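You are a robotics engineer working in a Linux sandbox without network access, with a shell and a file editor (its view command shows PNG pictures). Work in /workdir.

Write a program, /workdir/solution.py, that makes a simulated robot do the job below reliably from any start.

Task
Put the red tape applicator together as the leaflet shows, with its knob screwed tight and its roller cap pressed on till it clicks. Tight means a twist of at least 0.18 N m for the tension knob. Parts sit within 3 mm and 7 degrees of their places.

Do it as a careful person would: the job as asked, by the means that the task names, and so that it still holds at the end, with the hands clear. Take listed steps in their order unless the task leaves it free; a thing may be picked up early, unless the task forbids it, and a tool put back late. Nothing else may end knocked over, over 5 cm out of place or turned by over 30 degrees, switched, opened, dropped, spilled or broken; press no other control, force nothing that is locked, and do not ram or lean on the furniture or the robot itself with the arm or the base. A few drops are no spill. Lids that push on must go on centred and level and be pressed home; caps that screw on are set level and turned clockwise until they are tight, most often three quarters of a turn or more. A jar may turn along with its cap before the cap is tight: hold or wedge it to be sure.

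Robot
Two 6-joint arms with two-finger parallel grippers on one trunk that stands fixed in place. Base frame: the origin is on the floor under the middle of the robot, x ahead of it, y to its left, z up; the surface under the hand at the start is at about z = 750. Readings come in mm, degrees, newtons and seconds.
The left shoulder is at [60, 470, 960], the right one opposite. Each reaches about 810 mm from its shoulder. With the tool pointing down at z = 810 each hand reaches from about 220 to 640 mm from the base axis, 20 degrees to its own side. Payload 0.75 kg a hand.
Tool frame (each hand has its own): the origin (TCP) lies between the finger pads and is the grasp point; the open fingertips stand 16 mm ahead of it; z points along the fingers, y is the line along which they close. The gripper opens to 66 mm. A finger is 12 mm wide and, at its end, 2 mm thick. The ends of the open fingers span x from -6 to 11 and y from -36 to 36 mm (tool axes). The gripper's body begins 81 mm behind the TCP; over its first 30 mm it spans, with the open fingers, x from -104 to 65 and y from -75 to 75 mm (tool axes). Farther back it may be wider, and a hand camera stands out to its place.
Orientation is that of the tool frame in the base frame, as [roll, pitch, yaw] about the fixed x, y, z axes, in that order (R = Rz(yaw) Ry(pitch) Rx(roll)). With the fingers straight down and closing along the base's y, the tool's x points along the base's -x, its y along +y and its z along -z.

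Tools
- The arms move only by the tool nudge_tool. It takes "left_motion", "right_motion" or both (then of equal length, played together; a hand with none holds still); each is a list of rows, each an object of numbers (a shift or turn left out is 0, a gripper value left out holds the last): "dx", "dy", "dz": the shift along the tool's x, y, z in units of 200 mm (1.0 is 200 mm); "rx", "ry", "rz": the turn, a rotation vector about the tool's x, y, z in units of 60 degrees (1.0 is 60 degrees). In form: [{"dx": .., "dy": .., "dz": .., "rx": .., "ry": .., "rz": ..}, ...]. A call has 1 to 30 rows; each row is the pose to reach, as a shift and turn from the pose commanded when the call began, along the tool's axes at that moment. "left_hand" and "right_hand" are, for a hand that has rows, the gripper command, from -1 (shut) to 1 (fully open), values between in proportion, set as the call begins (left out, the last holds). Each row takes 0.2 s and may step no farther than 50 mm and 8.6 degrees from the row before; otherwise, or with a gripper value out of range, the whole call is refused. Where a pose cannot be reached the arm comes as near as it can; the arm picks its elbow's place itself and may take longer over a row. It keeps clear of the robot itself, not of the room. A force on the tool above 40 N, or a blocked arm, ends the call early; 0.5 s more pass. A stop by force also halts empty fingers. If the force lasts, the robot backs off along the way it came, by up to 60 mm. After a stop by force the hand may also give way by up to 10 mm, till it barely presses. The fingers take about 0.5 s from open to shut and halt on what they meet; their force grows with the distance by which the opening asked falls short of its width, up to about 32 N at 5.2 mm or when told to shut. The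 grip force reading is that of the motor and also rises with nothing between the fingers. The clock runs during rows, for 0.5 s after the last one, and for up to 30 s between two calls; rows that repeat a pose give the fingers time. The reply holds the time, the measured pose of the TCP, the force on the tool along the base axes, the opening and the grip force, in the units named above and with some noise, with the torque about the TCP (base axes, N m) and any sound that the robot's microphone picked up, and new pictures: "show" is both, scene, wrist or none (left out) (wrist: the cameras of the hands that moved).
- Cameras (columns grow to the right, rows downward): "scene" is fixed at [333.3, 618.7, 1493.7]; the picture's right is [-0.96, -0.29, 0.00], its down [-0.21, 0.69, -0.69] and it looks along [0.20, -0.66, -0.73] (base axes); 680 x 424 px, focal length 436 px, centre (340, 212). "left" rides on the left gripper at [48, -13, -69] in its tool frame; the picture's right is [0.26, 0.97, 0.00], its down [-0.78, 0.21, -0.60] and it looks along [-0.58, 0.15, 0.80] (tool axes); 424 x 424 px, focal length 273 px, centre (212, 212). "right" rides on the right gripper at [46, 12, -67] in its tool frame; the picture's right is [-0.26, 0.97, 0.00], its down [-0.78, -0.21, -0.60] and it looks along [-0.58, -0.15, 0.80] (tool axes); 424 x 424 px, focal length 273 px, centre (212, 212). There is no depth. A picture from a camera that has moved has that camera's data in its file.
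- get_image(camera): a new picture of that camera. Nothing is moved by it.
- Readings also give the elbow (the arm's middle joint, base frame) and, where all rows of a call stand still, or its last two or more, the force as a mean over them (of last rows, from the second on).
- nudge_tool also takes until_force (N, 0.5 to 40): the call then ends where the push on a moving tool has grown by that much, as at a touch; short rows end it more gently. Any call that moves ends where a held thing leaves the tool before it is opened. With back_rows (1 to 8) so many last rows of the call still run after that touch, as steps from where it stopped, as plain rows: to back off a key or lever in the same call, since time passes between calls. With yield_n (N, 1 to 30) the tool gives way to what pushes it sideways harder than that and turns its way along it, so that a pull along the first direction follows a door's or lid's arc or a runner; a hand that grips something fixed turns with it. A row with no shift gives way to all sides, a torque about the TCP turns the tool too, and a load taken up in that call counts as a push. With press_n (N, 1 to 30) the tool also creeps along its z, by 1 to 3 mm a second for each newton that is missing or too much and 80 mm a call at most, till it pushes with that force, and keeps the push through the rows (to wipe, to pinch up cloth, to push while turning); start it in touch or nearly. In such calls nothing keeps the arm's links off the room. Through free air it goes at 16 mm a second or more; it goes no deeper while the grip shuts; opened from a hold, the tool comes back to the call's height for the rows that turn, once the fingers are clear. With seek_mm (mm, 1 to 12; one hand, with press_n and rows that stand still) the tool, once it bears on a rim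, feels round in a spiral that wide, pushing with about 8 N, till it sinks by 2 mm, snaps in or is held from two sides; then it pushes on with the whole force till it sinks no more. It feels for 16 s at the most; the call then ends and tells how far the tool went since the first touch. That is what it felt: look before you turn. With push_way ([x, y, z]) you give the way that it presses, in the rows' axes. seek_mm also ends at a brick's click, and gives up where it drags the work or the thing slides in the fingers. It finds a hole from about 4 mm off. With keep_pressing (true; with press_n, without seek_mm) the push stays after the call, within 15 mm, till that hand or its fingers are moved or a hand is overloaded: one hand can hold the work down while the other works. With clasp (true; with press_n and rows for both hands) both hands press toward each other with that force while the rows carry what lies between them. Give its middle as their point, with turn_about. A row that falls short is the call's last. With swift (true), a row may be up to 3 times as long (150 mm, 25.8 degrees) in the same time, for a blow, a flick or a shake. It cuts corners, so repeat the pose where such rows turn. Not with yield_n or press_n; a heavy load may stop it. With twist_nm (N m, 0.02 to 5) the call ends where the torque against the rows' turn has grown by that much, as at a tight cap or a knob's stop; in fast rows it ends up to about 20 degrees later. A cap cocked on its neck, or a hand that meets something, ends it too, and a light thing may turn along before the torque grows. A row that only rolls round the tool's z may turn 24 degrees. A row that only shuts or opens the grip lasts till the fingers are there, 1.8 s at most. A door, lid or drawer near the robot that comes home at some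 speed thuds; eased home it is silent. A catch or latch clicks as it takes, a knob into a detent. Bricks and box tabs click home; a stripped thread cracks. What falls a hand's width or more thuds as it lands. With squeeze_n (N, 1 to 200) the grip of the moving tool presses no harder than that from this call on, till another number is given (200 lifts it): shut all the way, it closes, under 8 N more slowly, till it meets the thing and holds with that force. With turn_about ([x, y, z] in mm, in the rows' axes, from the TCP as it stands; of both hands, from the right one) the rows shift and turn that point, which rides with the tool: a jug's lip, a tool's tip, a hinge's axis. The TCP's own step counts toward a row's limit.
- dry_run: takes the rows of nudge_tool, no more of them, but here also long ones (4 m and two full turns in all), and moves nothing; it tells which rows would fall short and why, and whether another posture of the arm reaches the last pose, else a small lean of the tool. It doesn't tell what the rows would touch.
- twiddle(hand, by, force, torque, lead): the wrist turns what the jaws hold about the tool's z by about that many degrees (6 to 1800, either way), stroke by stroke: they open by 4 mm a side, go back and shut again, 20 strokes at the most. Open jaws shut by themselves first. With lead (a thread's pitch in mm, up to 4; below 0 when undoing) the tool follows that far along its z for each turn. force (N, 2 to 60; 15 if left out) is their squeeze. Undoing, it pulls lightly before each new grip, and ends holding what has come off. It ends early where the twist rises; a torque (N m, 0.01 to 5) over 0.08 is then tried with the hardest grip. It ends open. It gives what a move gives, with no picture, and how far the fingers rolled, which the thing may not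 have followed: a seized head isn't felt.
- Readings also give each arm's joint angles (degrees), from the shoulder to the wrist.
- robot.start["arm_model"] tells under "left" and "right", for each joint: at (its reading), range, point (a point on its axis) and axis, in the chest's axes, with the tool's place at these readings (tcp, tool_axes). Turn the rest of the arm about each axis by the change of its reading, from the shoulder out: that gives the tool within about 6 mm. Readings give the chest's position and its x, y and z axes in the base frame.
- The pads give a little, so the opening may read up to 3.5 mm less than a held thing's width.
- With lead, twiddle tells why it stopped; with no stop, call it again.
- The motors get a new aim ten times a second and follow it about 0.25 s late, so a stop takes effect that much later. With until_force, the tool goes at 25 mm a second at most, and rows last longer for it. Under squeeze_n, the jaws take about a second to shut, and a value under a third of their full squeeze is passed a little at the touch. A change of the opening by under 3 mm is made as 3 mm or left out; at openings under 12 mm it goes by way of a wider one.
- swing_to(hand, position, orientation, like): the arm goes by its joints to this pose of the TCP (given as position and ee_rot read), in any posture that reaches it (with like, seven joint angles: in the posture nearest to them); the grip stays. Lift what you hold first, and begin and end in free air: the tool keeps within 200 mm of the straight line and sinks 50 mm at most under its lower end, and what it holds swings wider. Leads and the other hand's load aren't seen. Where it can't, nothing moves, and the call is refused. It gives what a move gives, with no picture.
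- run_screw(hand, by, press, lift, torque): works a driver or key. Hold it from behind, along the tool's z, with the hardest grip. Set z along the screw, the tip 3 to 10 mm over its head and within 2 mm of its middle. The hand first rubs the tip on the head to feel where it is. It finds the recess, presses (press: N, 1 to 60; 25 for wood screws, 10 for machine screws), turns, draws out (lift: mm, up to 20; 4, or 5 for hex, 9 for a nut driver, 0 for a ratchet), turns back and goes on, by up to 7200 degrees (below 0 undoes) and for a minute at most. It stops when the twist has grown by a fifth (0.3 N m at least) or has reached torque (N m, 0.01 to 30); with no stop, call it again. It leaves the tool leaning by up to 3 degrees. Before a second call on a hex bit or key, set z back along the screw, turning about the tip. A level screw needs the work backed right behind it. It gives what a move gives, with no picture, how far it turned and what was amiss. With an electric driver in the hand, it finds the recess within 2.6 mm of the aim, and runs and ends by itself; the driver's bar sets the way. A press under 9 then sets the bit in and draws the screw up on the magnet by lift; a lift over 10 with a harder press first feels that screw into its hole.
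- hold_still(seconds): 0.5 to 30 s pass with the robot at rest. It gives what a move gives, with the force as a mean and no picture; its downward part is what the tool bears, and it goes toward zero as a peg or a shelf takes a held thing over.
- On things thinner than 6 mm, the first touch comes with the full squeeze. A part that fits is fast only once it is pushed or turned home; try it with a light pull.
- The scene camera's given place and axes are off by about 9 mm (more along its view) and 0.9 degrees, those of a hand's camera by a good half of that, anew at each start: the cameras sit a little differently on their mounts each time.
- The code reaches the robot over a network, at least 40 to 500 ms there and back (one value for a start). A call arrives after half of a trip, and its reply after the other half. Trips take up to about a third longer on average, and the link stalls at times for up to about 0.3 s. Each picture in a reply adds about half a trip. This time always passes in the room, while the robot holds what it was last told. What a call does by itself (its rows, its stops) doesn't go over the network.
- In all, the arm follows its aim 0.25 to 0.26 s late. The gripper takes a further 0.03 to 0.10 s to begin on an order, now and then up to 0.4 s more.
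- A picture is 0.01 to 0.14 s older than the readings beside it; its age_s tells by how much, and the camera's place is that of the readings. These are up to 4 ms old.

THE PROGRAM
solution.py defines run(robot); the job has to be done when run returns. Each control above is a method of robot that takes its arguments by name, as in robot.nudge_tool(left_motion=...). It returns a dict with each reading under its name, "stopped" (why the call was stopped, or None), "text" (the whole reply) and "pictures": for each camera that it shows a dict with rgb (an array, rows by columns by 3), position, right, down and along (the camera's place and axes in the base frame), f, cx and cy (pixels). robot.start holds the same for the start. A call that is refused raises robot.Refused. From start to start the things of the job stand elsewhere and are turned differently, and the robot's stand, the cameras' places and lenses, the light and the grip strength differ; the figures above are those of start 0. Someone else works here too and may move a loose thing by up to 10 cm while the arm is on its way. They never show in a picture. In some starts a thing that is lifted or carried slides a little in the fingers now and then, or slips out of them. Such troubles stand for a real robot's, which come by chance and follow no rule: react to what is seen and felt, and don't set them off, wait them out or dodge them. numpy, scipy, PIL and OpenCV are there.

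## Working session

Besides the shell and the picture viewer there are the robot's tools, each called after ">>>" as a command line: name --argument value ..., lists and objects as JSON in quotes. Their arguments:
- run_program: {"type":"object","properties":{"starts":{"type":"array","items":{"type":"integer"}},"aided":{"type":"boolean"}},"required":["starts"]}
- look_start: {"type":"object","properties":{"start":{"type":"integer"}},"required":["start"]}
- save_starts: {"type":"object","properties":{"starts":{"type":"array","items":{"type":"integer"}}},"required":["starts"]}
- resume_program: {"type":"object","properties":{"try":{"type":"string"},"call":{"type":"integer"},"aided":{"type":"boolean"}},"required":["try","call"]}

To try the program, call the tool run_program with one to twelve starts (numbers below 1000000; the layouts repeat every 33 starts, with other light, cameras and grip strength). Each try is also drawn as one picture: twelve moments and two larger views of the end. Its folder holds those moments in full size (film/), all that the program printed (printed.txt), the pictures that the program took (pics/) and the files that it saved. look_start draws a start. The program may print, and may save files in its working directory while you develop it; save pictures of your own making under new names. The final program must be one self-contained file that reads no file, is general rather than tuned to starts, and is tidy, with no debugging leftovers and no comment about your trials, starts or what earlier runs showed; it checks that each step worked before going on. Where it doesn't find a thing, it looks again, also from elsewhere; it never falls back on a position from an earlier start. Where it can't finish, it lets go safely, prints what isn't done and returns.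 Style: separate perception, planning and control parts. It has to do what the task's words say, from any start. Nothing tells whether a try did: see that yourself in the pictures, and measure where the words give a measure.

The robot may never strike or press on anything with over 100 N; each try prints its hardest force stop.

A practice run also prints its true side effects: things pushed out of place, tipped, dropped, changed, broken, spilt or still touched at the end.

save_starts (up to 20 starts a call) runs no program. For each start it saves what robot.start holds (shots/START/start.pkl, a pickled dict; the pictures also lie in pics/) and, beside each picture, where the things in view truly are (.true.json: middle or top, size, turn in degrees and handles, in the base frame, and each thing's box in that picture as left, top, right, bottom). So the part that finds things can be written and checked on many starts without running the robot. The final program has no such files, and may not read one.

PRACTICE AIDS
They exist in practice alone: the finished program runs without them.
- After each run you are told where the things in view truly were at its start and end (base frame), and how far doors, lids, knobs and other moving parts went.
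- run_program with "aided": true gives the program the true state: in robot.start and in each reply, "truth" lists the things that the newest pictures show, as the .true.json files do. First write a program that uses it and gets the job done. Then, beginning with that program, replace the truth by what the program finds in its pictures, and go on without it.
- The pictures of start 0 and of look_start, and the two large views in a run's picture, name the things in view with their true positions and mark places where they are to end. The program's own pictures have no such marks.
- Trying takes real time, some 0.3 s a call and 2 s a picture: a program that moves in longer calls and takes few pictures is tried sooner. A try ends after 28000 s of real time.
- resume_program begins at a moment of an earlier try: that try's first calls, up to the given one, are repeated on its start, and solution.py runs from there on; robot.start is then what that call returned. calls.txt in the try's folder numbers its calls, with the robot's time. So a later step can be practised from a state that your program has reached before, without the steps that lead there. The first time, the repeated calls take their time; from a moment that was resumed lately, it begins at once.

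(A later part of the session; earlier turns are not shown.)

```bash
cd /workdir && cat src/e_planning.py src/f_control.py
```

```text
# ---------------------------------------------------------------- planning

REACH = 598.0


def azimuth(arm, point):
    x, y = np.asarray(point)[:2] - arm.shoulder[:2]
    return np.arctan2(y, x)


def view_poses(arm, point, distance, lowest, rolls=(0,)):
    """Tool poses from which the point shows above the fingers, those that look most steeply first."""
    ray = arm.mount[:3, :3] @ (0, -0.41, 0.912)
    found = []
    for turn, tilt, roll in product(range(-90, 91, 15), range(-15, 41, 5), rolls):
        place = pointing((0, 0, 0), azimuth(arm, point) + turn * DEG, tilt * DEG, roll * DEG)
        place[:3, 3] = point - place[:3, :3] @ (arm.mount[:3, 3] + distance * ray)
        x, y, z = place[:3, 3]
        if 240 < arm.stretch(place) < REACH - 8 and z > lowest and x > 190 and y * SIDES[arm.side] > -120:
            found.append((np.arccos(-place[2, :3] @ ray) + 0.1 * abs(turn * DEG), place))
    return [place for _, place in sorted(found, key=lambda entry: entry[0])]


def view_pose(arm, point, distance, lowest=BOARD_Z + 110):
    for farther in range(0, 400, 30):
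        for place in view_poses(arm, point, distance + farther, lowest):
            if arm.solve(place) is not None:
                return place
    raise Trouble('no view of a place can be reached')


def telling_views(calibration, arm, point, count):
    """Views of the frame that together tell most about this arm's errors."""
    options = []
    for distance in range(230, 560, 40):
        if len(options) < 60:
            for place in view_poses(arm, point, distance, BOARD_Z + 130, (-15, 0, 15))[::4]:
                joints = arm.solve(place)
                if joints is not None and place[0, 3] < 480:
                    twists = np.c_[-arm.error_twists(joints), adjoint(calibration.stands[-1])[:, (0, 1, 5)]]
                    blur = spread(0.4, 0.15) * distance / 230
                    options.append((place, joints, adjoint(pose(-point)) @ twists / blur[:, None]))
    first = 18 * calibration.arms.index(arm)
    index = np.r_[first:first + 18, -3:0]
    known, chosen = np.linalg.inv(calibration.covariance[np.ix_(index, index)]), []
    for _ in range(min(count, len(options))):
        chosen.append(options.pop(np.argmax([np.linalg.slogdet(known + rate.T @ rate)[1] for _, _, rate in options])))
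        known = known + chosen[-1][2].T @ chosen[-1][2]
    return [place for place, _, _ in sorted(chosen, key=lambda option: option[1][5])]


def views_near(arm, tool, point):
    """Poses headed like this one from which the point shows, and a price for how far off each is."""
    views, prices = [], []
    for lean, distance, (right, down) in product((0, 15, 30, 45), (135, 175, 225),
                                                 ((0, -0.45), (-0.4, -0.3), (0.4, -0.3), (0, -0.1))):
        view = tool @ pose(turn=(0, lean * DEG, 0))
        ray = np.array([right, down, 1]) / norm((right, down, 1))
        view[:3, 3] = point - view[:3, :3] @ apply(arm.mount, distance * ray)
        in_range = view[2, 0] < 0.3 and 230 < arm.stretch(view) < REACH
        views.append(view)
        prices.append(norm(view[:3, 3] - tool[:3, 3]) / 600 + lean / 250 if in_range else np.inf)
    return np.array(views), np.array(prices)


def clearest_views(picture, scene, tool, marks):
    """Tool poses near this one, the best first for placing these marks: pairs of a name and a point on that thing."""
    arm, places, options = picture.arm, scene.places(), []
    point = apply(places[marks[0][0]], marks[0][1])
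    lowest = max(places[name][2, 3] + SHAPES[name].height for name, _ in marks) + 12
    views, prices = views_near(arm, tool, point)
    points = hand_points(picture.opening, picture.held)
    clear = Relief(scene).gaps(views, points, 20) > 12
    for view, price in zip(views[clear], prices[clear]):
        joints = arm.solve(view) if price < np.inf and apply(view, points)[:, 2].min() > lowest else None
        if joints is not None:
            sights = [Sight(picture.foreseen(joints=joints), scene, name, places[name]) for name, _ in marks]
            options.append((price + sum(sight.doubt(mark[1]) for sight, mark in zip(sights, marks)), view))
    return [view for _, view in sorted(options, key=lambda option: option[0])] or [view_pose(arm, point, 230, lowest + 70)]


class Relief:
    """Heights of all that stands about, on a grid of 1 mm. Beyond the board the room is given a wide berth."""
    CORNER, CELLS = np.array([0, -800]), np.array([900, 1600])

    def __init__(self, scene, *without):
        x, y = np.ogrid[:self.CELLS[0], :self.CELLS[1]]
        x, y = x + self.CORNER[0] - scene.board[0, 3], y + self.CORNER[1] - scene.board[1, 3]
        (a, b), (c, d) = scene.board[:2, :2]
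        beyond = np.maximum(a * x + c * y - BOARD_SIZE[0] / 2, 0.5 * (np.abs(b * x + d * y) - BOARD_SIZE[1] / 2))
        heights = np.clip((beyond - 30) / 0.6, 0, 255).astype(np.uint8)
        solids = [apply(place, solid.corners) for name, place in scene.others(*without) for solid in SHAPES[name].bodies]
        for corners in sorted(solids, key=lambda corners: corners[:, 2].max()):
            hull = cv2.convexHull(((corners[:, :2] - self.CORNER)[:, ::-1] * 8).astype(np.int32))
            cv2.fillConvexPoly(heights, hull, int(corners[:, 2].max() - BOARD_Z), shift=3)
        if scene.brace is not None:
            x, y, z = (apply(scene.brace, HAND_OUTLINE) - (*self.CORNER, BOARD_Z)).astype(int).T
            np.maximum.at(heights, (x, y), z.clip(0, 255).astype(np.uint8))
        self.widened = {}
        for reach in range(1, 21):
            heights = cv2.dilate(heights, cv2.getStructuringElement(reach % 2, (3, 3)))
            if reach in (1, 3, 6, 10, 20):
                self.widened[reach] = heights

    def gaps(self, places, points, reach):
        """For each pose, the least height of its points over what lies within this reach of them."""
        world = points @ places[:, :3, :3].transpose(0, 2, 1) + places[:, None, :3, 3]
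        x, y = np.moveaxis((world[..., :2] - self.CORNER).round().clip(0, self.CELLS - 1).astype(int), -1, 0)
        return (world[..., 2] - BOARD_Z - self.widened[reach][x, y]).min(1)

    def crowding(self, places, opening):
        """A price for how near the hand comes to things at each pose."""
        fingers, price = finger_points(opening), 0
        for points, reach, least, fine in ((fingers, 1, -1, np.inf), (fingers, 3, -1, 3), (fingers, 6, -1, 1),
                                           (HAND_OUTLINE, 10, 4, np.inf), (HAND_OUTLINE, 20, 10, 2),
                                           (BODY_POINTS, 10, 4, 1)):
            price = price + np.where(self.gaps(places, points, reach) < least, fine, 0)
        return price


class Pinch:
    """A way to hold a thing: at this spot of its top, this deep, across this width, maybe by a part on it."""

    def __init__(self, top, depth, width, spot=(0, 0), heading=0, by=None, price=0):
        self.top, self.depth, self.width, self.spot, self.heading = top, depth, width, spot, heading * DEG
        self.by, self.price = by, price
        self.pad = np.array([TIP[0] - 0.04 * depth, 0, TIP[2] - depth / 2])

    def hold(self, tilt):
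        """The tool's pose in the thing's axes."""
        z = self.top - self.depth + self.depth / 2 * np.cos(tilt) + (8.9 - self.pad[0]) * np.sin(tilt)
        return pointing((*self.spot, z), self.heading, tilt) @ pose(-self.pad)


PINCHES = {
    'frame': [pinch for heading in range(0, 360, 20) for pinch in (
        Pinch(SPINDLE_TOP, 18, 8, SPINDLE, heading),
        Pinch(SPINDLE_TOP, 9, 8, SPINDLE, heading, by='hub', price=4),
        Pinch(PLATE_TOP + 85, 11, 30, SPINDLE, heading, by='knob'))],
    'ring': [Pinch(8, 7.2, 32)],
    'hub': [Pinch(53, 14, 22, heading=45)],
    'tape': [Pinch(48, 22, 12.7, (0, y)) for y in (-44.2, 44.2)],
    'collar': [Pinch(8, 7.2, 26)],
    'knob': [Pinch(16, 11, 30, heading=15)],
    'roller': [Pinch(54, 24, 22)],
    'cap': [Pinch(14, 11.5, 15)],
    'bar': [Pinch(60, 18, 3, heading=heading) for heading in (0, 180)],
    'grip': [Pinch(41.4, 10, 12.4)],
}
TILTS = (0, 7, 14, 21, 28, 33, 37, 41, 45, 49)
RELEASE_PLAY = 10.0
GRIP_DROP = 10.5
BRACE_SPOT = (70, 23)
# Heights over the spindle's top, and how far the hand that turns the knob reaches out at each.
KNOB_HAND_SWEEP = (-10, 55, 70, 80), (38, 72, 75, 110)


def alike(name, place):
    """The poses in which the thing fills the same space."""
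    return np.array([place @ flat(0, 0, yaw, 0) for yaw in np.arange(0, 359 * DEG, SHAPES[name].period or 10 * DEG)])


def effort(arm, relief, places, opening):
    """A price for working at each pose: the arm's stretch, the wrist's turn and the nearness of things."""
    stretch = np.maximum(arm.stretch(places), arm.stretch(up(40) @ places))
    x, y = (places[:, :2, 3] - arm.shoulder[:2]).T
    turn = np.abs(wrap(np.arctan2(-places[:, 1, 0], -places[:, 0, 0]) - np.arctan2(y, x))) / DEG
    price = (turn / 80) ** 2 + np.maximum(stretch - 560, 0) / 20
    price[(stretch > REACH) | (arm.stretch(places) < 215) | (turn > 150)] = np.inf
    able = np.isfinite(price)
    price[able] += relief.crowding(places[able], opening)
    return price


def easiest(arm, relief, places, hold, opening, prices=0):
    """The lowest price of working with this hold on a thing at one of these poses, and that pose."""
    prices = prices + effort(arm, relief, places @ hold, opening)
    for index in np.argsort(prices)[:4]:
        if np.isfinite(prices[index]) and arm.solve(places[index] @ hold) is not None:
            return prices[index], places[index]
    return np.inf, None


Move = namedtuple('Move', 'price arm name pinch hold opening start goal')


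def plan_move(scene, arms, name, goals, prices=0, tilts=TILTS):
    """The easiest way to take a thing to one of these poses, or None."""
    here, there, moves = Relief(scene), Relief(scene, name, *(scene.mounted if name == 'frame' else ())), []
    starts = alike(name, scene.loose[name])
    for tilt, arm, pinch, play in product(tilts, arms, PINCHES[name], (18, 11)):
        price, hold = tilt / 7 + 1.5 * (play < 18) + pinch.price, pinch.hold(tilt * DEG)
        if pinch.by in (None, *scene.mounted) and all(price < move.price for move in moves):
            taking, start = easiest(arm, here, starts, hold, pinch.width + play)
            if start is not None:
                putting, goal = easiest(arm, there, goals, hold, pinch.width + RELEASE_PLAY, prices)
                if goal is not None:
                    moves.append(Move(price + taking + putting, arm, name, pinch, hold, pinch.width + play, start, goal))
    return min(moves, key=lambda move: move.price, default=None)


def seats(scene, name):
    """The poses in which a part may be let go on the frame."""
    spot, z, _ = SEATS[name]
    seat = scene.loose['frame'] @ flat(*spot, 0, z + (GRIP_DROP if name == 'grip' else 0))
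    return alike(name, seat)


def brace_pose(scene, arm):
    """A pose in which shut fingers bear on the frame's plate, clear of a hand that turns the knob, or None."""
    frame, relief, options = scene.loose['frame'], Relief(scene), []
    places = np.array([
        frame @ pointing((*BRACE_SPOT, PLATE_TOP + 3), heading * DEG, tilt * DEG) @ flat(0, 0, roll * DEG, 0) @ pose(-TIP)
        for heading, tilt, roll in product(range(150, 221, 10), range(15, 36, 5), range(90, 271, 15))])
    points = np.array([apply(inv(frame @ flat(*SPINDLE, 0, SPINDLE_TOP)) @ place, HAND_OUTLINE) for place in places])
    room = (norm(points[..., :2]) - np.interp(points[..., 2], *KNOB_HAND_SWEEP)).min(1)
    prices = np.maximum(40 - room, 0) / 3 + relief.crowding(places, 0)
    for index in np.flatnonzero((room > 10) & np.isfinite(prices)):
        joints = arm.solve(places[index])
        if joints is not None and joints[4] > 20 * DEG:
            options.append((prices[index] + joints[3] ** 2 + (joints[5] / 2) ** 2, places[index]))
            log('   brace', options[-1][0], room[index], joints / DEG) if options[-1][0] <= min(o[0] for o in options) else 0  #D
    return min(options, key=lambda option: option[0], default=(0, None))[1]


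def raised(arm, place, z):
    """The pose lifted to this height, and drawn in as far as the arm needs."""
    place = up(max(0, z - place[2, 3])) @ place
    inward = np.r_[arm.shoulder[:2] - place[:2, 3], 0]
    return pose(inward / norm(inward) * 1.2 * max(0, arm.stretch(place) - REACH)) @ place


def route(arm, relief, joints, goal, points):
    """The ends of the lowest swing that takes these points of the hand clear from above here to above the goal."""
    start = arm.place(joints)
    for z in np.arange(min(start[2, 3], goal[2, 3]), BOARD_Z + 330, 15):
        ends = raised(arm, start, z), raised(arm, goal, z)
        first, last = arm.solve(ends[0], joints), arm.solve(ends[1])
        if first is not None and last is not None:
            shares = np.linspace(0, 1, int(np.abs(last - first).max() / (2.5 * DEG)) + 3)
            places = np.array([arm.place(first + (last - first) * share) for share in shares])
            if relief.gaps(places, points, 20).min() > 10:
                return ends
    raise Trouble('no free way for the hand')


def free_spots(scene, name, spots, *without):
    """Those of these poses in which the thing stands on the board, well clear of all others."""
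    shape, relief = SHAPES[name], Relief(scene, name, *without)
    inside = np.array([scene.within_board(apply(spot, shape.underside)).min() > 4 for spot in spots])
    return spots[inside & (relief.gaps(spots, shape.underside, 20) > -1)]


def strain_at_work(arms, frame):
    """By how much the arms are short of reaching all seats on the frame with the fingers straight down."""
    left, right = (arm.shoulder[:2] for arm in arms)
    spindle, pin, socket, notch = (apply(frame, (*spot, 0))[:2] for spot in (SPINDLE, PIN, SOCKET, NOTCH))
    return max(norm(spindle - left) - 560, norm(pin - right) - 565, norm(socket - right) - 570,
               norm(notch - right) - 645, abs(wrap(yaw_of(frame) + 90 * DEG)) / DEG - 40)


def in_the_way(scene, frame):
    """The loose things that leave too little room for work on a frame at this pose."""
    room = Prism(rectangle(-100, 105, -78, 70), -10, 200)
    return [name for name, place in scene.loose.items() if name != 'frame'
            and room.distance(apply(inv(frame) @ place, SHAPES[name].underside)).min() < 0]


def work_place(scene, arms):
    """Where the frame is best worked on, and the things that have to make way for that."""
    options = []
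    for x, y, yaw in product(range(320, 430, 10), range(-60, 70, 10), range(-120, -59, 15)):
        frame = flat(x, y, yaw * DEG)
        strain, inside = strain_at_work(arms, frame), scene.within_board(apply(frame, SHAPES['frame'].underside)).min()
        if strain < 15 and inside > -12:
            names = in_the_way(scene, frame)
            price = max(strain, -15) / 5 + 4 * max(strain, 0) + max(0, 5 - inside) / 2 + abs(yaw + 90) / 30
            price += 3 * len(names) + 100 * (scene_hits(scene, frame, 'holder'))
            options.append((price, frame, [name for name in names if name not in ('holder', 'bar')]))
    return min(options, key=lambda option: option[0])[1:]


def scene_hits(scene, frame, name):
    points = apply(inv(frame) @ scene.loose[name], SHAPES[name].underside)
    return Prism(rectangle(-95, 95, -65, 61), -10, 200).distance(points).min() < 0


def frame_stops(scene, goal):
    """Free poses for the frame on its way to a goal, and a price for each."""
    spots = np.array([flat(x, y, yaw * DEG) for x in goal[0, 3] + np.arange(-60, 121, 20)
                      for y in goal[1, 3] + np.arange(-90, 91, 30) for yaw in range(0, 360, 30)])
    spots = free_spots(scene, 'frame', spots, *scene.mounted)
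    prices = [norm(spot[:2, 3] - goal[:2, 3]) / 15 + abs(wrap(yaw_of(spot) - yaw_of(goal))) for spot in spots]
    best = np.argsort(prices)[:120]
    return spots[best], np.array(prices)[best]


def side_spots(scene, name, frame, near):
    """Free poses on the board, away from a frame at work, and a price for each."""
    spots = np.array([flat(x, y) for x in range(220, 520, 20) for y in range(-460, 461, 20)])
    away = Prism(rectangle(-105, 110, -85, 75), -10, 200).distance(apply(inv(frame), spots[:, :3, 3]))
    spots = free_spots(scene, name, spots[away > SHAPES[name].radius])
    side = 1 if SEATS[name][0] is SPINDLE else -1
    prices = np.maximum(norm(spots[:, :2, 3] - (60, 470 * side)) - 480, 0) / 10
    prices += norm(spots[:, :2, 3] - near) / 150
    best = np.argsort(prices)[:25]
    yaws = alike(name, np.eye(4)) if SHAPES[name].period != np.pi else alike('ring', np.eye(4))
    return (spots[best, None] @ yaws).reshape(-1, 4, 4), np.repeat(prices[best], len(yaws))


# ---------------------------------------------------------------- control

class Hand:
    """Moves one hand to true poses, leading each soft joint by its sag and its friction.

    joints, place: where the hand is; target: the joints last wanted; aim: the joints last commanded;
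    way: how each joint last moved, from -1 to 1; held: the name of what it holds and that thing's pose in the tool.
    """

    def __init__(self, robot, side):
        self.robot, self.side, self.arm = robot, side, Arm(robot.start, side)
        self.way, self.held, self.pinch, self.hold, self.sounds = np.zeros(6), None, None, None, []
        self.note(robot.start)
        self.picture = Picture(self.arm, robot.start)
        self.target, self.aim = self.joints, self.joints + self.lead(self.joints, self.way)

    @property
    def place(self):
        return self.arm.place(self.joints)

    def note(self, reply):
        self.reply, self.joints, self.opening = reply, self.arm.read(reply), reply[self.side + '_gripper_width']
        self.torque = reply[self.side + '_torque'][2]
        if reply.get('heard'):
            log('   heard', reply['heard'])  #D
            self.sounds.append(str(reply['heard']))

    def holds(self):
        """Whether the fingers still stand as wide as what they took."""
        return self.held is not None and -2.5 < self.opening - self.pinch.width < 2 and self.opening > 0.6

    def heard(self, word):
        return any(word in sound for sound in self.sounds)

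    def check_grip(self):
        if self.held and not self.holds():
            raise Trouble(f'the {self.held[0]} is not between the fingers')

    def lead(self, joints, way):
        """By how much the command has to be ahead of joints that move this way."""
        load = np.clip(np.sin(joints[1]), -0.3, 0.8)
        sag = np.array([0, -0.72 - 0.9 * load, -0.52, 0, 0, 0])
        return (sag + way * np.array([0.24, 0.48 + 0.45 * load, 0.38, 0.15, 0.08, 0.18])) * DEG

    def send(self, aims, **options):
        back = inv(self.arm.chain(self.aim)[0])
        rows = [untwist(back @ self.arm.chain(aim)[0]) / spread(200, 60) for aim in aims]
        motion = [dict(zip(('dx', 'dy', 'dz', 'rx', 'ry', 'rz'), map(float, row))) for row in rows]
        self.note(self.robot.nudge_tool(**{self.side + '_motion': motion}, **options))
        self.aim = aims[-1]
        if self.reply['stopped']:
            log('   stopped:', self.reply['stopped'])  #D
            self.target, self.aim = self.joints, self.joints + self.lead(self.joints, self.way)
        self.check_grip()

    def follow(self, path, **options):
        """Runs along a path of joints; tells whether it got to the end."""
        offset, aims = self.aim - self.target - self.lead(self.target, self.way), []
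        for joints in path:
            self.way, self.target = np.clip(self.way + (joints - self.target) / (0.06 * DEG), -1, 1), joints
            aims.append(joints + self.lead(joints, self.way) + offset)
        for first in range(0, len(aims), 30):
            self.send(aims[first:first + 30], **options)
            if self.reply['stopped']:
                return False
        return True

    def reach(self, goal, near=None):
        joints = self.arm.solve(goal, near)
        if joints is None:
            raise Trouble('a pose is out of reach')
        return joints

    def swing(self, goal, speed=30):
        """Goes by the joints to a pose, through free air."""
        end, start = self.reach(goal), self.joints
        places = [self.arm.place(start + (end - start) * share) for share in np.linspace(0, 1, 9)]
        steps = np.array([untwist(inv(a) @ b) for a, b in zip(places, places[1:])])
        rows = int(8 * 1.57 * max(norm(steps[:, :3]).max() / speed, norm(steps[:, 3:]).max() / (7 * DEG))) + 2
        self.target = self.aim - self.lead(start, self.way)
        if not self.follow([start + (end - start) * share for share in eased(rows)] + [end]):
            raise Trouble('the arm was stopped on its way')
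        self.aim = np.clip(self.aim, *(self.joints + self.lead(self.joints, way) for way in (-1.5, 1.5)))
        self.target = self.joints

    def slide(self, goal, speed=12, **options):
        """Goes straight to a pose; tells whether it got to the end."""
        start, path = self.arm.place(self.target), [self.target]
        step = untwist(inv(start) @ goal)
        for share in eased(int(1.57 * max(norm(step[:3]) / speed, norm(step[3:]) / (4 * DEG))) + 1):
            path.append(self.reach(between(start, goal, share), path[-1]))
        return self.follow(path[1:] + path[-1:], **options)

    def shift(self, step, speed=4, **options):
        return self.slide(pose(step) @ self.arm.place(self.target), speed, **options)

    def strain(self):
        """How far the hand is from where it is sent, which tells how hard it presses."""
        return self.place[:3, 3] - self.arm.place(self.target)[:3, 3]

    def settle(self, goal, point, tolerance, tries=4):
        """In free air, corrects until this point of the tool is where the goal has it."""
        for attempt in range(tries):
            miss = apply(goal, point) - apply(self.place, point)
            log('   settle', miss)  #D
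            if norm(miss) > (7.5 if attempt else 15):
                raise Trouble('something holds the hand up')
            if norm(miss[:2]) < tolerance and abs(miss[2]) < 2 * tolerance:
                break
            self.shift(0.7 * miss * (1, 1, abs(miss[2]) > tolerance))
        joints = self.arm.solve(goal, self.joints)
        self.target = self.joints if joints is None else joints

    def roll(self, angle):
        """Turns the last joint alone, counter-clockwise from above."""
        shares = np.linspace(0, 1, int(abs(angle) / (20 * DEG)) + 2)[1:]
        self.follow([self.target + np.r_[np.zeros(5), angle * share] for share in shares])

    def turn(self, angle, lead=0, **options):
        """Turns the held thing clockwise about its upright, sinking by the lead for each turn; tells if it got there."""
        start, path = self.arm.place(self.target), [self.target]
        centre = apply(start, self.held[1][:3, 3])
        for turned in np.linspace(0, angle, int(angle / (8.01 * DEG)) + 2)[1:]:
            goal = pose(centre - (0, 0, lead * turned / (2 * np.pi)), (0, 0, -turned)) @ pose(-centre) @ start
            path.append(self.reach(goal, path[-1]))
        return self.follow(path[1:], **options)

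    def travel(self, goal, relief):
        """Goes up, across and down to a pose, clear of all things."""
        first, last = route(self.arm, relief, self.joints, goal, hand_points(self.opening, self.held))
        if norm(first[:3, 3] - self.place[:3, 3]) > 1:
            self.slide(first, 20)
        self.swing(last, 22 if self.held else 35)
        if norm(last[:3, 3] - goal[:3, 3]) > 1:
            self.slide(goal, 20)

    def fingers(self, opening):
        return {self.side + '_hand': float(np.clip(2 * opening / FULL_OPENING - 1, -1, 1))}

    def grip(self, opening, **options):
        self.send([self.aim] * 3, **self.fingers(opening), **options)

    def open(self):
        if self.opening < FULL_OPENING - 3:
            self.grip(FULL_OPENING)

    def look(self):
        self.send([self.aim], show='wrist')
        self.picture = Picture(self.arm, self.reply, self.held)
        return self.picture


def eased(rows):
    return np.sin(np.linspace(0, np.pi / 2, rows + 1)[1:]) ** 2
```

```bash
cd /workdir && sed -n 1,270p src/g_job.py
```

```text
# ---------------------------------------------------------------- the job

LOOSE_THINGS = ('ring', 'cap', 'grip', 'tape', 'hub', 'holder', 'roller', 'knob', 'collar')
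FEELING = [(0, 0), (0, 2), (0, -2), (1, -2), (1, 2), (-1, 2), (-1, -2), (2, -2.5), (2, 2.5), (-2, 2.5), (-2, -2.5)]
PITCH, STROKE = 1.25, 240 * DEG
# The twist that the knob is given, and the least that counts when the fingers slip; both leave room for friction.
TWIST_WANTED, TWIST_ENOUGH = 0.38, 0.31
ATTEMPTS = 5


class Bench:
    """Both hands and what they know of the scene; keeps that knowledge true by looking."""

    def __init__(self, robot):
        self.hands = {side: Hand(robot, side) for side in SIDES}
        self.arms = [hand.arm for hand in self.hands.values()]
        self.scene, self.calibration, self.missing = Scene(), Calibration(self.arms), {}

    def go(self, hand, goal):
        if self.scene.board is None:
            hand.swing(goal)
        else:
            hand.travel(goal, Relief(self.scene))

    def park(self, hand):
        rest = pointing((290, 420 * SIDES[hand.side], 1010), 0)
        if norm(hand.place[:3, 3] - rest[:3, 3]) > 40:
            self.go(hand, rest)

    def use(self, arm):
        """The hand of this arm, with the other one out of its way or holding the frame."""
        left, right = self.hands.values()
        if arm is right.arm:
            self.park(left)
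            self.scene.brace = None
        elif self.scene.brace is None:
            self.park(right)
        return self.hands[arm.side]

    def survey(self):
        pictures = []
        for arm in self.arms:
            hand = self.use(arm)
            own = [hand.picture]
            for x, y in ((260, 60), (520, 60), (540, 230), (500, 400), (250, 410), (250, 240)):
                self.go(hand, view_pose(arm, np.array([x, y * SIDES[arm.side], BOARD_Z]), 330, BOARD_Z + 170))
                own.append(hand.look())
            arm.mount = max(map(fit_mount, own), key=lambda fit: fit[1])[0]
            pictures += own[1:]
        for fit in filter(None, (find_frame(picture, self.scene) for picture in pictures)):
            self.calibration.add(fit)
        self.calibrate(4)
        for arm in self.arms:
            arm.board_tone = board_tone([picture for picture in pictures if picture.arm is arm])
        self.scene.board = find_board(pictures)
        for name in LOOSE_THINGS:
            fit = find_thing(pictures, self.scene, name)
            if fit:
                self.record(name, fit.place)
        for name in LOOSE_THINGS:
            if name not in self.scene.loose:
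                self.search(name)

    def calibrate(self, views):
        for arm in self.arms[::-1]:
            hand = self.use(arm)
            for place in telling_views(self.calibration, arm, self.calibration.stands[-1][:3, 3] + (0, 0, 20), views):
                self.go(hand, place)
                fit = find_frame(hand.look(), self.scene, self.calibration.stands[-1])
                log('  cal', arm.side, fit and (fit.count, fit.support, fit.agreement), len(self.calibration.stands))  #D
                if fit:
                    self.calibration.add(fit)
        self.scene.loose['frame'] = self.calibration.stands[-1]

    def record(self, name, place):
        self.scene.loose[name] = level(place, BOARD_Z)
        self.missing.pop(name, None)
        if name == 'holder' and 'bar' not in self.scene.mounted:
            self.scene.loose['bar'] = flat(*place[:2, 3], wrap(yaw_of(place) + 90 * DEG, np.pi) - 90 * DEG, BOARD_Z + 3)

    def search(self, name):
        """Looks for a thing around where it was, then all over the board."""
        points = list(apply(self.scene.board, list(product((-80, 80), range(-320, 321, 160), [0]))))
        last = self.missing.get(name, self.scene.loose.get(name))
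        if last is not None:
            points = sorted(points + [np.r_[last[:2, 3], BOARD_Z]], key=lambda point: norm(point - last[:3, 3]))
        for point in points:
            hand = self.use(self.arms[int(point[1] < 0)])
            self.go(hand, view_pose(hand.arm, point, 300, BOARD_Z + 150))
            if name == 'frame':
                fit = find_frame(hand.look(), self.scene, last)
            else:
                fit = find_thing([hand.look()], self.scene, name)
            log('  search', name, point, fit and fit.place[:3, 3], truth(name))  #D
            if fit:
                self.record(name, fit.place)
                return fit
        raise Trouble(f'the {name} is not to be seen')

    def views(self, hand, tool, *marks):
        return clearest_views(hand.picture.foreseen(opening=hand.opening, held=hand.held), self.scene, tool, marks)

    def sight(self, picture, name, point):
        """A loose thing's pose, level and true to this picture at this point of it; None if it is far from where it was."""
        last, fit = self.scene.loose[name], None
        if name == 'frame':
            fit = best_fit(picture, self.scene, name, last, belief((3, 3, 1), (0.3, 0.3, 2)))
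        if fit is None or not fit.holds(40, 0.7):
            fit = locate(picture, self.scene, name, last[:2, 3])
        log('  seen', name, fit and (fit.place[:3, 3], yaw_of(fit.place) / DEG, fit.count, fit.support, fit.agreement), truth(name))  #D
        if fit is None:
            self.missing[name] = last
            return None
        keep(fit)  #D
        place = level(fit.place)
        place[:3, 3] += apply(fit.place, point) - apply(place, point)
        self.record(name, place)
        return place

    def check_hold(self, hand, picture):
        """Finds how the held thing sits between the fingers."""
        name, held = hand.held
        prior = belief((1.5, 0.3, 1.5), (0.7, 2, 1), inv(held) @ pose(hand.pinch.pad))
        fit = best_fit(picture, Scene(), name, picture.tool() @ held, prior)
        found = inv(picture.tool()) @ fit.place
        log('  in hand', untwist(found @ inv(held))[3:] / DEG, found[:3, 3] - held[:3, 3], fit.count, fit.support, fit.agreement, hand.opening)  #D
        keep(fit)  #D
        if fit.quality() > 1.3:
            hand.held = picture.held = (name, found)


class Handling(Bench):
    """Takes things up, and stands them elsewhere."""

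    def take(self, name, plan):
        """Looks at a thing from above until it is where the plan has it, then picks it up."""
        seen = 'holder' if name == 'bar' else name
        point = (*(SPINDLE if name == 'frame' else (0, 0)), SHAPES[seen].height)
        for _ in range(4):
            move = plan()
            if move is None:
                raise Trouble(f'the {name} cannot be reached')
            hand = self.use(move.arm)
            log(' take', name, move.arm.side, 'tilt', lean_of(move.hold) / DEG, 'price', move.price, move.start[:3, 3])  #D
            hand.open()
            self.go(hand, self.views(hand, move.start @ move.hold, (seen, point))[0])
            found = self.sight(hand.look(), seen, point)
            if found is None:
                self.search(seen)
                continue
            place, period = self.scene.loose[name], SHAPES[name].period
            turn = wrap(yaw_of(place) - yaw_of(move.start), period) if period else 0
            if norm(place[:2, 3] - move.start[:2, 3]) < 10 and abs(turn) < 16 * DEG:
                start = flat(*place[:2, 3], yaw_of(move.start) + turn, place[2, 3] + 0.7 * (found[2, 3] - BOARD_Z))
                self.pick_up(hand, move._replace(start=start))
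                return hand, move
        raise Trouble(f'the {name} is not where it was seen')

    def pick_up(self, hand, move):
        name, grasp = move.name, move.start @ move.hold
        above = up(move.pinch.depth + 8) @ grasp
        hand.grip(move.opening)
        self.go(hand, above)
        hand.settle(above, TIP, 1.5)
        hand.slide(grasp, 8)
        hand.settle(grasp, TIP, 0.9, 2)
        hand.grip(0)
        log('  gripped', hand.place[:3, 3] - grasp[:3, 3], hand.opening)  #D
        held = inv(move.hold)
        held[:3, 3] += (inv(hand.place) @ move.start - held)[:3, 3] * (1, 0, 1)
        hand.held, hand.pinch, hand.hold = (name, held), move.pinch, move.hold
        del self.scene.loose[name]
        hand.check_grip()
        hand.slide(up(25) @ grasp, 8)
        self.check_hold(hand, hand.look())

    def set_down(self, hand, goal):
        name, held = hand.held
        self.go(hand, up(12) @ goal @ inv(held))
        hand.settle(up(12) @ goal @ inv(held), held[:3, 3], 1.5)
        hand.slide(up(-2) @ goal @ inv(held), 4)
        self.record(name, hand.place @ held)
        log('  set down', (hand.place @ held - goal)[:3, 3])  #D
        self.let_go(hand)

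    def let_go(self, hand):
        hand.held = None
        hand.grip(max(hand.pinch.width + RELEASE_PLAY, 13))
        hand.slide(raised(hand.arm, hand.place, hand.place[2, 3] + hand.pinch.depth + 25), 12)
        hand.open()

    def carry(self, name, goals, prices=0):
        hand, move = self.take(name, lambda: plan_move(self.scene, self.arms, name, goals, prices))
        self.set_down(hand, move.goal)

    def set_aside(self, name, frame):
        self.carry(name, *side_spots(self.scene, name, frame, self.scene.loose[name][:2, 3]))

    def easiest_for(self, hand, places, prices=0):
        """Of these poses for the thing that this hand took last, the one that it reaches best, or None."""
        return easiest(hand.arm, Relief(self.scene), places, hand.hold, hand.pinch.width + RELEASE_PLAY, prices)[1]

    def put_away(self, hand):
        """Stands the held thing on a free spot of the board."""
        name = hand.held[0]
        spot = self.easiest_for(hand, *side_spots(self.scene, name, self.scene.loose['frame'], hand.place[:2, 3]))
        if spot is None:
            raise Trouble(f'there is no room for the {name}')
        self.set_down(self.use(hand.arm), spot)

    def bring_frame(self):
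        """Stands the frame where both hands reach it well."""
        goal, names = work_place(self.scene, self.arms)
        log('frame to', goal[:2, 3], yaw_of(goal) / DEG, names)  #D
        for name in names:
            self.set_aside(name, goal)
        for _ in range(2):
            if plan_move(self.scene, self.arms, 'frame', goal[None]) is None:
                self.carry('frame', *frame_stops(self.scene, goal))
        self.carry('frame', goal[None])
        fit = self.search('frame')
        if not self.scene.mounted:
            self.calibration.add(fit, moved=True)
            self.calibrate(2)

    def withdraw(self, hand):
        """After a setback: notes what has left the fingers, and lifts the hand clear."""
        if hand.held and (not hand.holds() or hand.held[0] in self.scene.mounted):
            if hand.held[0] not in self.scene.mounted:
                self.missing[hand.held[0]] = hand.place @ hand.held[1]
            hand.held = None
        if hand.held is None and hand.opening < FULL_OPENING - 3:
            hand.grip(hand.opening + RELEASE_PLAY)
        if hand.side == 'right' and self.scene.brace is not None:
            self.use(hand.arm)
        if hand.place[2, 3] < BOARD_Z + 150:
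            hand.slide(raised(hand.arm, hand.place, BOARD_Z + 160), 10)


class Job(Handling):
    """Mounts the parts in the leaflet's order."""

    def __init__(self, robot):
        super().__init__(robot)
        self.setbacks, self.done, self.unconfirmed = (Trouble, robot.Refused), [], []
        self.worker, self.knob_turns, self.knob_drags = None, 0, []

    def fetch(self, name):
        def plan():
            arms, tilts = (self.arms[:1], [0]) if name == 'knob' else (self.arms, TILTS)
            return plan_move(self.scene, arms, name, seats(self.scene, name), 0, tilts)
        if strain_at_work(self.arms, self.scene.loose['frame']) > (20 if self.scene.mounted else 0):
            self.bring_frame()
        if plan() is None:
            self.set_aside(name, self.scene.loose['frame'])
        self.take(name, plan)

    def line_up(self, hand):
        """Takes a fresh look at the held part and at its seat; gives the pose that it is to have."""
        name, held = hand.held
        goal, guide = self.easiest_for(hand, seats(self.scene, name)), np.r_[SEATS[name][0], SEATS[name][2]]
        if goal is None:
            raise Trouble(f'the seat of the {name} cannot be reached')
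        last = self.scene.loose['frame']
        self.go(hand, self.views(hand, goal @ inv(held), ('frame', guide))[0])
        self.check_hold(hand, hand.look())
        frame = self.sight(hand.picture, 'frame', guide)
        if frame is None or norm(apply(frame, guide) - apply(last, guide)) > 12:
```

```bash
cd /workdir && sed -n 271,520p src/g_job.py
```

```text
            raise Trouble('the frame is not where it was')
        return frame @ inv(last) @ goal

    def insert(self, hand, goal, rise):
        """Lowers the held part into its guide, feeling about if it bears on the rim; gives the goal as felt."""
        name, held = hand.held
        entry, tool = goal[:3, 3] + (0, 0, rise), up(rise) @ goal @ inv(held)
        self.go(hand, up(20) @ tool)
        for height, speed, tolerance in ((9, 6, 1.5), (4, 4, 0.6)):
            hand.slide(up(height) @ tool, speed)
            hand.settle(up(height) @ tool, held[:3, 3], tolerance)
        hand.slide(up(-6) @ tool, 3)
        for spot in np.repeat(FEELING, 2, 0):
            miss = (hand.place @ held)[:3, 3] - entry
            log('   feel', spot, miss @ goal[:3, :3], hand.reply[hand.side + '_wrist_force'])  #D
            if miss[2] < -2.2:
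                hand.shift(hand.strain() * (1, 1, 0))
                return pose(miss * (1, 1, 0)) @ goal
            hand.shift((goal[:3, :3] @ (*spot, 0) - miss) * (1, 1, 0), 1.5)
        raise Trouble(f'the {name} does not go in')

    def lower(self, hand, goal):
        name, held = hand.held
        hand.slide(up(-2) @ goal @ inv(held), 8)
        if name == 'grip':
            hand.settle(goal @ inv(held), held[:3, 3], 0.8, 2)
        log('  seated', (hand.place @ held - goal)[:3, 3] @ goal[:3, :3], hand.reply[hand.side + '_wrist_force'])  #D
        if (hand.place @ held - goal)[2, 3] > 5:
            raise Trouble(f'the {name} does not go down')

    def put_on(self, hand):
        save(self, 'put_on', hand)  #D
        name, self.worker = hand.held[0], self.use(hand.arm)
        goal = self.line_up(hand)
        hand.sounds.clear()
        height = SEATS[name][1] + GRIP_DROP * (name == 'grip')
        felt = self.insert(hand, goal, SEATS[name][2] - height)
        if name not in ('knob', 'cap'):
            self.lower(hand, goal if name == 'grip' else felt)
        self.scene.mounted[name] = flat(*SEATS[name][0], yaw_of(inv(self.scene.loose['frame']) @ goal), SEATS[name][1])
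        if name not in ('knob', 'cap'):
            self.let_go(hand)

    def press_cap(self, hand):
        """Pushes the cap down till it clicks, in the fingers or else under their tips."""
        seat = self.scene.places()['cap']
        if hand.held is None:
            hand.grip(0)
            self.go(hand, up(hand.pinch.depth + 8) @ seat @ hand.hold)
            hand.settle(up(hand.pinch.depth + 8) @ seat @ hand.hold, TIP, 0.7)
            hand.shift((0, 0, -8))
        spot = hand.place[:2, 3]
        for _ in range(9):
            if not hand.heard('snap'):
                hand.shift((*0.5 * (spot - hand.place[:2, 3]), -3))
                log('  press', hand.place[:3, 3], hand.reply[hand.side + '_wrist_force'])  #D
        if not hand.heard('snap'):
            raise Trouble('the cap does not click')
        self.let_go(hand)

    def steady(self):
        """Holds the frame down with the right hand's shut fingers, beside the socket, which would turn against them."""
        hand, spot = self.use(self.arms[1]), np.r_[PIN, PIN_TOP]
        hand.open()
        point = apply(self.scene.loose['frame'], spot)
        self.go(hand, self.views(hand, pointing(point, azimuth(hand.arm, point)), ('frame', spot))[0])
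        if self.sight(hand.look(), 'frame', spot) is None:
            raise Trouble('the frame is not where it was')
        place = brace_pose(self.scene, hand.arm)
        if place is None:
            raise Trouble('there is no room to hold the frame')
        hand.grip(0)
        self.go(hand, up(25) @ place)
        hand.settle(up(25) @ place, TIP, 1.5)
        hand.slide(up(-2) @ place, 5)
        for _ in range(5):
            if hand.strain()[2] < 6:
                hand.shift((0, 0, -3))
        log('  braced', apply(inv(self.scene.loose['frame']) @ hand.place, TIP), hand.strain(), hand.reply[hand.side + '_wrist_force'])  #D
        self.scene.brace = hand.place

    def screw(self, hand):
        """Runs the knob down in long strokes till the twist rises; then tightens it."""
        if hand.held is None:
            hand.open()
            self.go(hand, up(8) @ self.easiest_for(hand, seats(self.scene, 'knob')) @ hand.hold)
        for _ in range(16):
            if hand.held is None:
                self.grip_knob(hand)
            start = hand.joints[5]
            free = hand.turn(np.clip(start + 135 * DEG, 10 * DEG, STROKE), PITCH, twist_nm=0.12)
            log('   turn', self.knob_turns, hand.joints[5] / DEG, hand.torque, (hand.place @ hand.held[1])[:3, 3], hand.opening, hand.reply[hand.side + '_wrist_force'])  #D
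            self.knob_turns += (start - hand.joints[5]) / (2 * np.pi)
            if free:
                self.knob_drags.append(hand.torque)
            self.release_knob(hand)
            if not free:
                self.grip_knob(hand)
                tight = self.tighten(hand, np.median(self.knob_drags or [0.2]))
                self.release_knob(hand)
                if tight:
                    return self.let_go(hand)
        raise Trouble('the knob does not get tight')

    def release_knob(self, hand):
        yaw = yaw_of(inv(self.scene.loose['frame']) @ hand.place @ hand.held[1])
        self.scene.mounted['knob'], hand.held = flat(*SPINDLE, yaw, SEATS['knob'][1]), None
        hand.open()

    def grip_knob(self, hand):
        """Turns the open hand back and takes the knob where it is seen."""
        knob = up(max(0, 6 - self.knob_turns) * PITCH) @ self.scene.places()['knob']
        hand.roll(STROKE / 2 - hand.joints[5])
        knob = min(alike('knob', knob), key=lambda place: abs(wrap(yaw_of(place @ hand.hold) - yaw_of(hand.place))))
        hand.slide(knob @ hand.hold, 5)
        fit = fit_knob(hand.look(), knob)
        log('   knob', fit.place[:3, 3] - knob[:3, 3], wrap(yaw_of(fit.place) - yaw_of(knob)) / DEG, fit.support, fit.agreement, truth('knob'), truth('frame'))  #D
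        if not fit.holds(30, 0.5):
            raise Trouble('the knob is not where it was')
        self.scene.loose['frame'] = pose((*(fit.place - knob)[:2, 3], 0)) @ self.scene.loose['frame']
        grasp = level(fit.place) @ hand.hold
        hand.slide(grasp, 5, **hand.fingers(42))
        hand.settle(grasp, (0, 0, 10), 0.8)
        hand.grip(0)
        hand.held = ('knob', inv(hand.hold))
        hand.shift((0, 0, -3))

    def tighten(self, hand, drag):
        """Turns on in short steps till the twist, less the wrist's own drag, is high enough; False if it never is."""
        twists, peak = [0], 0
        for _ in range(25):
            hand.turn(3 * DEG)
            twists.append(hand.torque - drag)
            log('   tight', hand.joints[5] / DEG, twists[-1], (hand.place @ hand.held[1])[:3, 3], hand.opening, hand.reply[hand.side + '_wrist_force'])  #D
            peak = max(peak, np.mean(twists[-2:]))
            slipped = max(twists[-2:]) < peak - 0.1
            if peak > TWIST_WANTED or slipped:
                break
        return peak > TWIST_ENOUGH

    def brush_in(self, hand):
        """Brushes over the palm grip from both ends, which slides it off a shoulder of its notch."""
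        hand.grip(0)
        for way in (1, -1):
            start, end = (self.scene.places()['grip'] @ pose((way * x, 0, hand.pinch.depth + 2)) @ hand.hold
                          for x in (50, 28))
            self.go(hand, start)
            hand.settle(start, TIP, 0.7)
            hand.slide(end, 3)
        self.let_go(hand)

    def sits(self, hand, name):
        """Whether a look shows a mounted part in its place."""
        guide, shape = np.r_[SEATS[name][0], SEATS[name][2]], SHAPES[name]
        marks = [('frame', guide), (name, (0.8 * shape.radius, 0, shape.height))]
        for turn in (0, 45, -45):
            self.go(hand, self.views(hand, self.scene.places()[name] @ flat(0, 0, turn * DEG, 0) @ hand.hold, *marks)[0])
            frame = self.sight(hand.look(), 'frame', guide)
            if frame is None:
                self.search('frame')
                self.use(hand.arm)
                continue
            seat = frame @ self.scene.mounted[name]
            fit = fit_seated(hand.picture, self.scene, name, seat)
            middle = up(shape.height / 2)
            miss = untwist(inv(seat @ middle) @ fit.place @ middle)
            keep(fit)  #D
            log('  after', miss / spread(1, 1), fit.count, fit.support, fit.agreement, truth(name), truth('frame'))  #D
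            if fit.holds(12, 0.6) and norm(miss[:2]) < 2.5 and abs(miss[2]) < 4 and norm(miss[3:5]) < 6 * DEG:
                return name != 'grip' or abs(miss[4]) < 2.5 * DEG
        return False

    def mount(self, name):
        """Mounts one part, from whatever state an earlier attempt has left."""
        log('MOUNT', name)  #D
        for lost in list(self.missing):
            self.search(lost)
        if name not in self.scene.mounted:
            for hand in self.hands.values():
                if hand.held and (hand.held[0] != name or self.easiest_for(hand, seats(self.scene, name)) is None):
                    self.put_away(hand)
            if not any(hand.held for hand in self.hands.values()):
                self.fetch(name)
        if name == 'knob':
            self.steady()
        if name not in self.scene.mounted:
            self.put_on(next(hand for hand in self.hands.values() if hand.held))
        hand = self.use(self.worker.arm)
        if name == 'knob':
            self.screw(hand)
            self.park(self.use(self.arms[1]))
        elif name == 'cap':
            self.press_cap(hand)
        good = self.sits(hand, name)
        if name == 'grip' and not good:
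            self.brush_in(hand)
            good = self.sits(hand, name)
        log('  sits', good)  #D
        if not good:
            self.unconfirmed.append(name)
        self.done.append(name)

    def persist(self, step, *arguments):
        for attempt in range(ATTEMPTS):
            try:
                if attempt:
                    for hand in self.hands.values():
                        self.withdraw(hand)
                return step(*arguments)
            except self.setbacks as setback:
                print(f'Setback: {setback}.')
                log('SETBACK', setback)  #D
                save(self, 'run')  #D
        for hand in self.hands.values():
            with suppress(*self.setbacks):
                self.withdraw(hand)
        raise Trouble('too many setbacks')

    def leave(self, hand):
        """Stands down what the hand still holds, and takes it clear."""
        if hand.held:
            self.put_away(hand)
        self.park(self.use(hand.arm))

    def run(self):
        try:
            self.persist(self.survey)
            for name in SEATS:
                if name in self.done: continue  #D
                save(self, 'run')  #D
                self.persist(self.mount, name)
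        except Trouble as trouble:
            print(f'Giving up: {trouble}.')
        finally:
            for hand in self.hands.values():
                with suppress(Trouble):
                    self.persist(self.leave, hand)
        undone = [name for name in SEATS if name not in self.done]
        print(f'Not mounted: {", ".join(undone)}.' if undone else 'All parts are mounted.')
        if self.unconfirmed:
            print(f'Not seen to sit right: {", ".join(self.unconfirmed)}.')


def run(robot):
    Job(robot).run()
```

```bash
cd /workdir && grep -v "ck \|  cal" runs/026_start11/out.txt | cut -c1-170 | head -70; ls runs/026_start11 | head -50
```

```text
46 MOUNT ring
46 frame to [320.0 -40.0] -90.00 (cap)
48  take cap right tilt 0.00 price 0.20 [284.9 -136.5 758.0]
50   seen cap ([284.2 -137.1 758.1] -1.45 58 1.00 1.00) T[287 -135 758 y-19 t0]
53    settle [0.1 0.2 0.7]
54    settle [0.1 0.7 -0.7]
55   gripped [0.0 -1.1 0.2] 13.90
57   in hand [-0.2 0.1 0.0] [-0.0 -0.1 0.2] 35 1.00 0.91 13.90
60    settle [-0.5 0.7 0.3]
61   set down [0.4 -1.0 -0.2]
64  take frame right tilt 7.00 price 2.83 [478.0 -25.4 758.0]
67   seen frame ([478.0 -25.3 757.6] -3.75 432 0.85 0.90) T[481 -22 758 y-4 t0]
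70    settle [0.7 0.3 1.1]
71    settle [-0.7 -0.6 -0.3]
72    settle [0.6 -0.2 0.9]
73   gripped [-0.6 0.4 -0.2] 7.00
75   in hand [-0.0 0.0 0.0] [-0.2 0.0 -0.0] 410 0.92 0.88 7.00
78    settle [0.9 -0.3 -3.4]
79    settle [-0.8 1.0 -0.3]
80   set down [1.5 0.2 0.4]
85   search frame [321.5 -39.8 758.0] [322.0 -40.1 758.1] T[325 -38 758 y-89 t0]
97  take ring left tilt 0.00 price 0.98 [490.9 95.3 758.0]
99   seen ring ([489.7 94.6 758.3] -0.04 125 0.99 0.98) T[494 98 758 y30 t0]
102    settle [0.4 -1.3 0.2]
103    settle [0.1 -0.9 0.5]
104    settle [0.0 -0.9 0.5]
106   gripped [0.3 -0.1 -0.9] 29.50
106 SETBACK the ring is not between the fingers
108 MOUNT ring
110   search ring [489.8 94.7 758.0] [489.8 94.4 758.1] T[494 98 758 y31 t0]
110  take ring left tilt 0.00 price 0.96 [489.8 94.4 758.0]
113   seen ring ([490.3 94.2 758.3] 0.19 127 0.97 0.98) T[494 98 758 y31 t0]
116    settle [0.1 -0.1 -0.7]
117    settle [0.1 0.5 -0.7]
118   gripped [-0.0 -0.0 0.3] 29.50
118 SETBACK the ring is not between the fingers
120 MOUNT ring
122   search ring [490.3 94.3 758.0] [490.2 94.9 757.8] T[494 98 758 y31 t0]
122  take ring left tilt 0.00 price 0.96 [490.2 94.9 758.0]
125   seen ring ([490.1 94.6 758.1] -0.54 127 0.99 0.98) T[494 98 758 y31 t0]
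128    settle [-1.2 -0.8 -0.5]
129    settle [-1.9 -0.2 -0.9]
130    settle [0.2 -1.3 0.2]
132   gripped [-0.6 0.4 -0.6] 29.40
132 SETBACK the ring is not between the fingers
134 MOUNT ring
136   search ring [490.0 94.6 758.0] [490.2 94.2 758.2] T[495 98 758 y32 t0]
136  take ring left tilt 0.00 price 0.98 [490.2 94.2 758.0]
139   seen ring ([490.0 94.3 758.5] 1.15 123 0.97 0.98) T[495 98 758 y32 t0]
142    settle [1.9 -1.1 3.3]
143    settle [-0.4 0.2 0.4]
144    settle [-1.7 1.0 -1.3]
145    settle [-0.1 0.3 0.7]
146   gripped [-0.0 -0.1 -0.2] 29.50
146 SETBACK the ring is not between the fingers
148 MOUNT ring
150   search ring [489.9 94.3 758.0] [489.9 94.4 758.2] T[494 98 758 y32 t0]
150  take ring left tilt 0.00 price 0.97 [489.9 94.4 758.0]
153   seen ring ([490.1 94.0 758.3] -0.99 129 0.97 0.98) T[494 98 758 y32 t0]
156    settle [-0.5 0.6 -0.6]
157    settle [-0.2 0.3 -1.0]
158   gripped [-0.7 -0.3 -0.6] 29.50
158 SETBACK the ring is not between the fingers
161 end t 390.90
calls.txt
ck_106.pkl
ck_118.pkl
ck_132.pkl
ck_146.pkl
ck_158.pkl
ck_46.pkl
film
film.png
fit_050_cap.jpg
fit_057_cap.jpg
fit_067_frame.jpg
fit_075_frame.jpg
fit_099_ring.jpg
fit_113_ring.jpg
fit_125_ring.jpg
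fit_139_ring.jpg
fit_153_ring.jpg
log.pkl
out.txt
pics
printed.txt
solution.py
```

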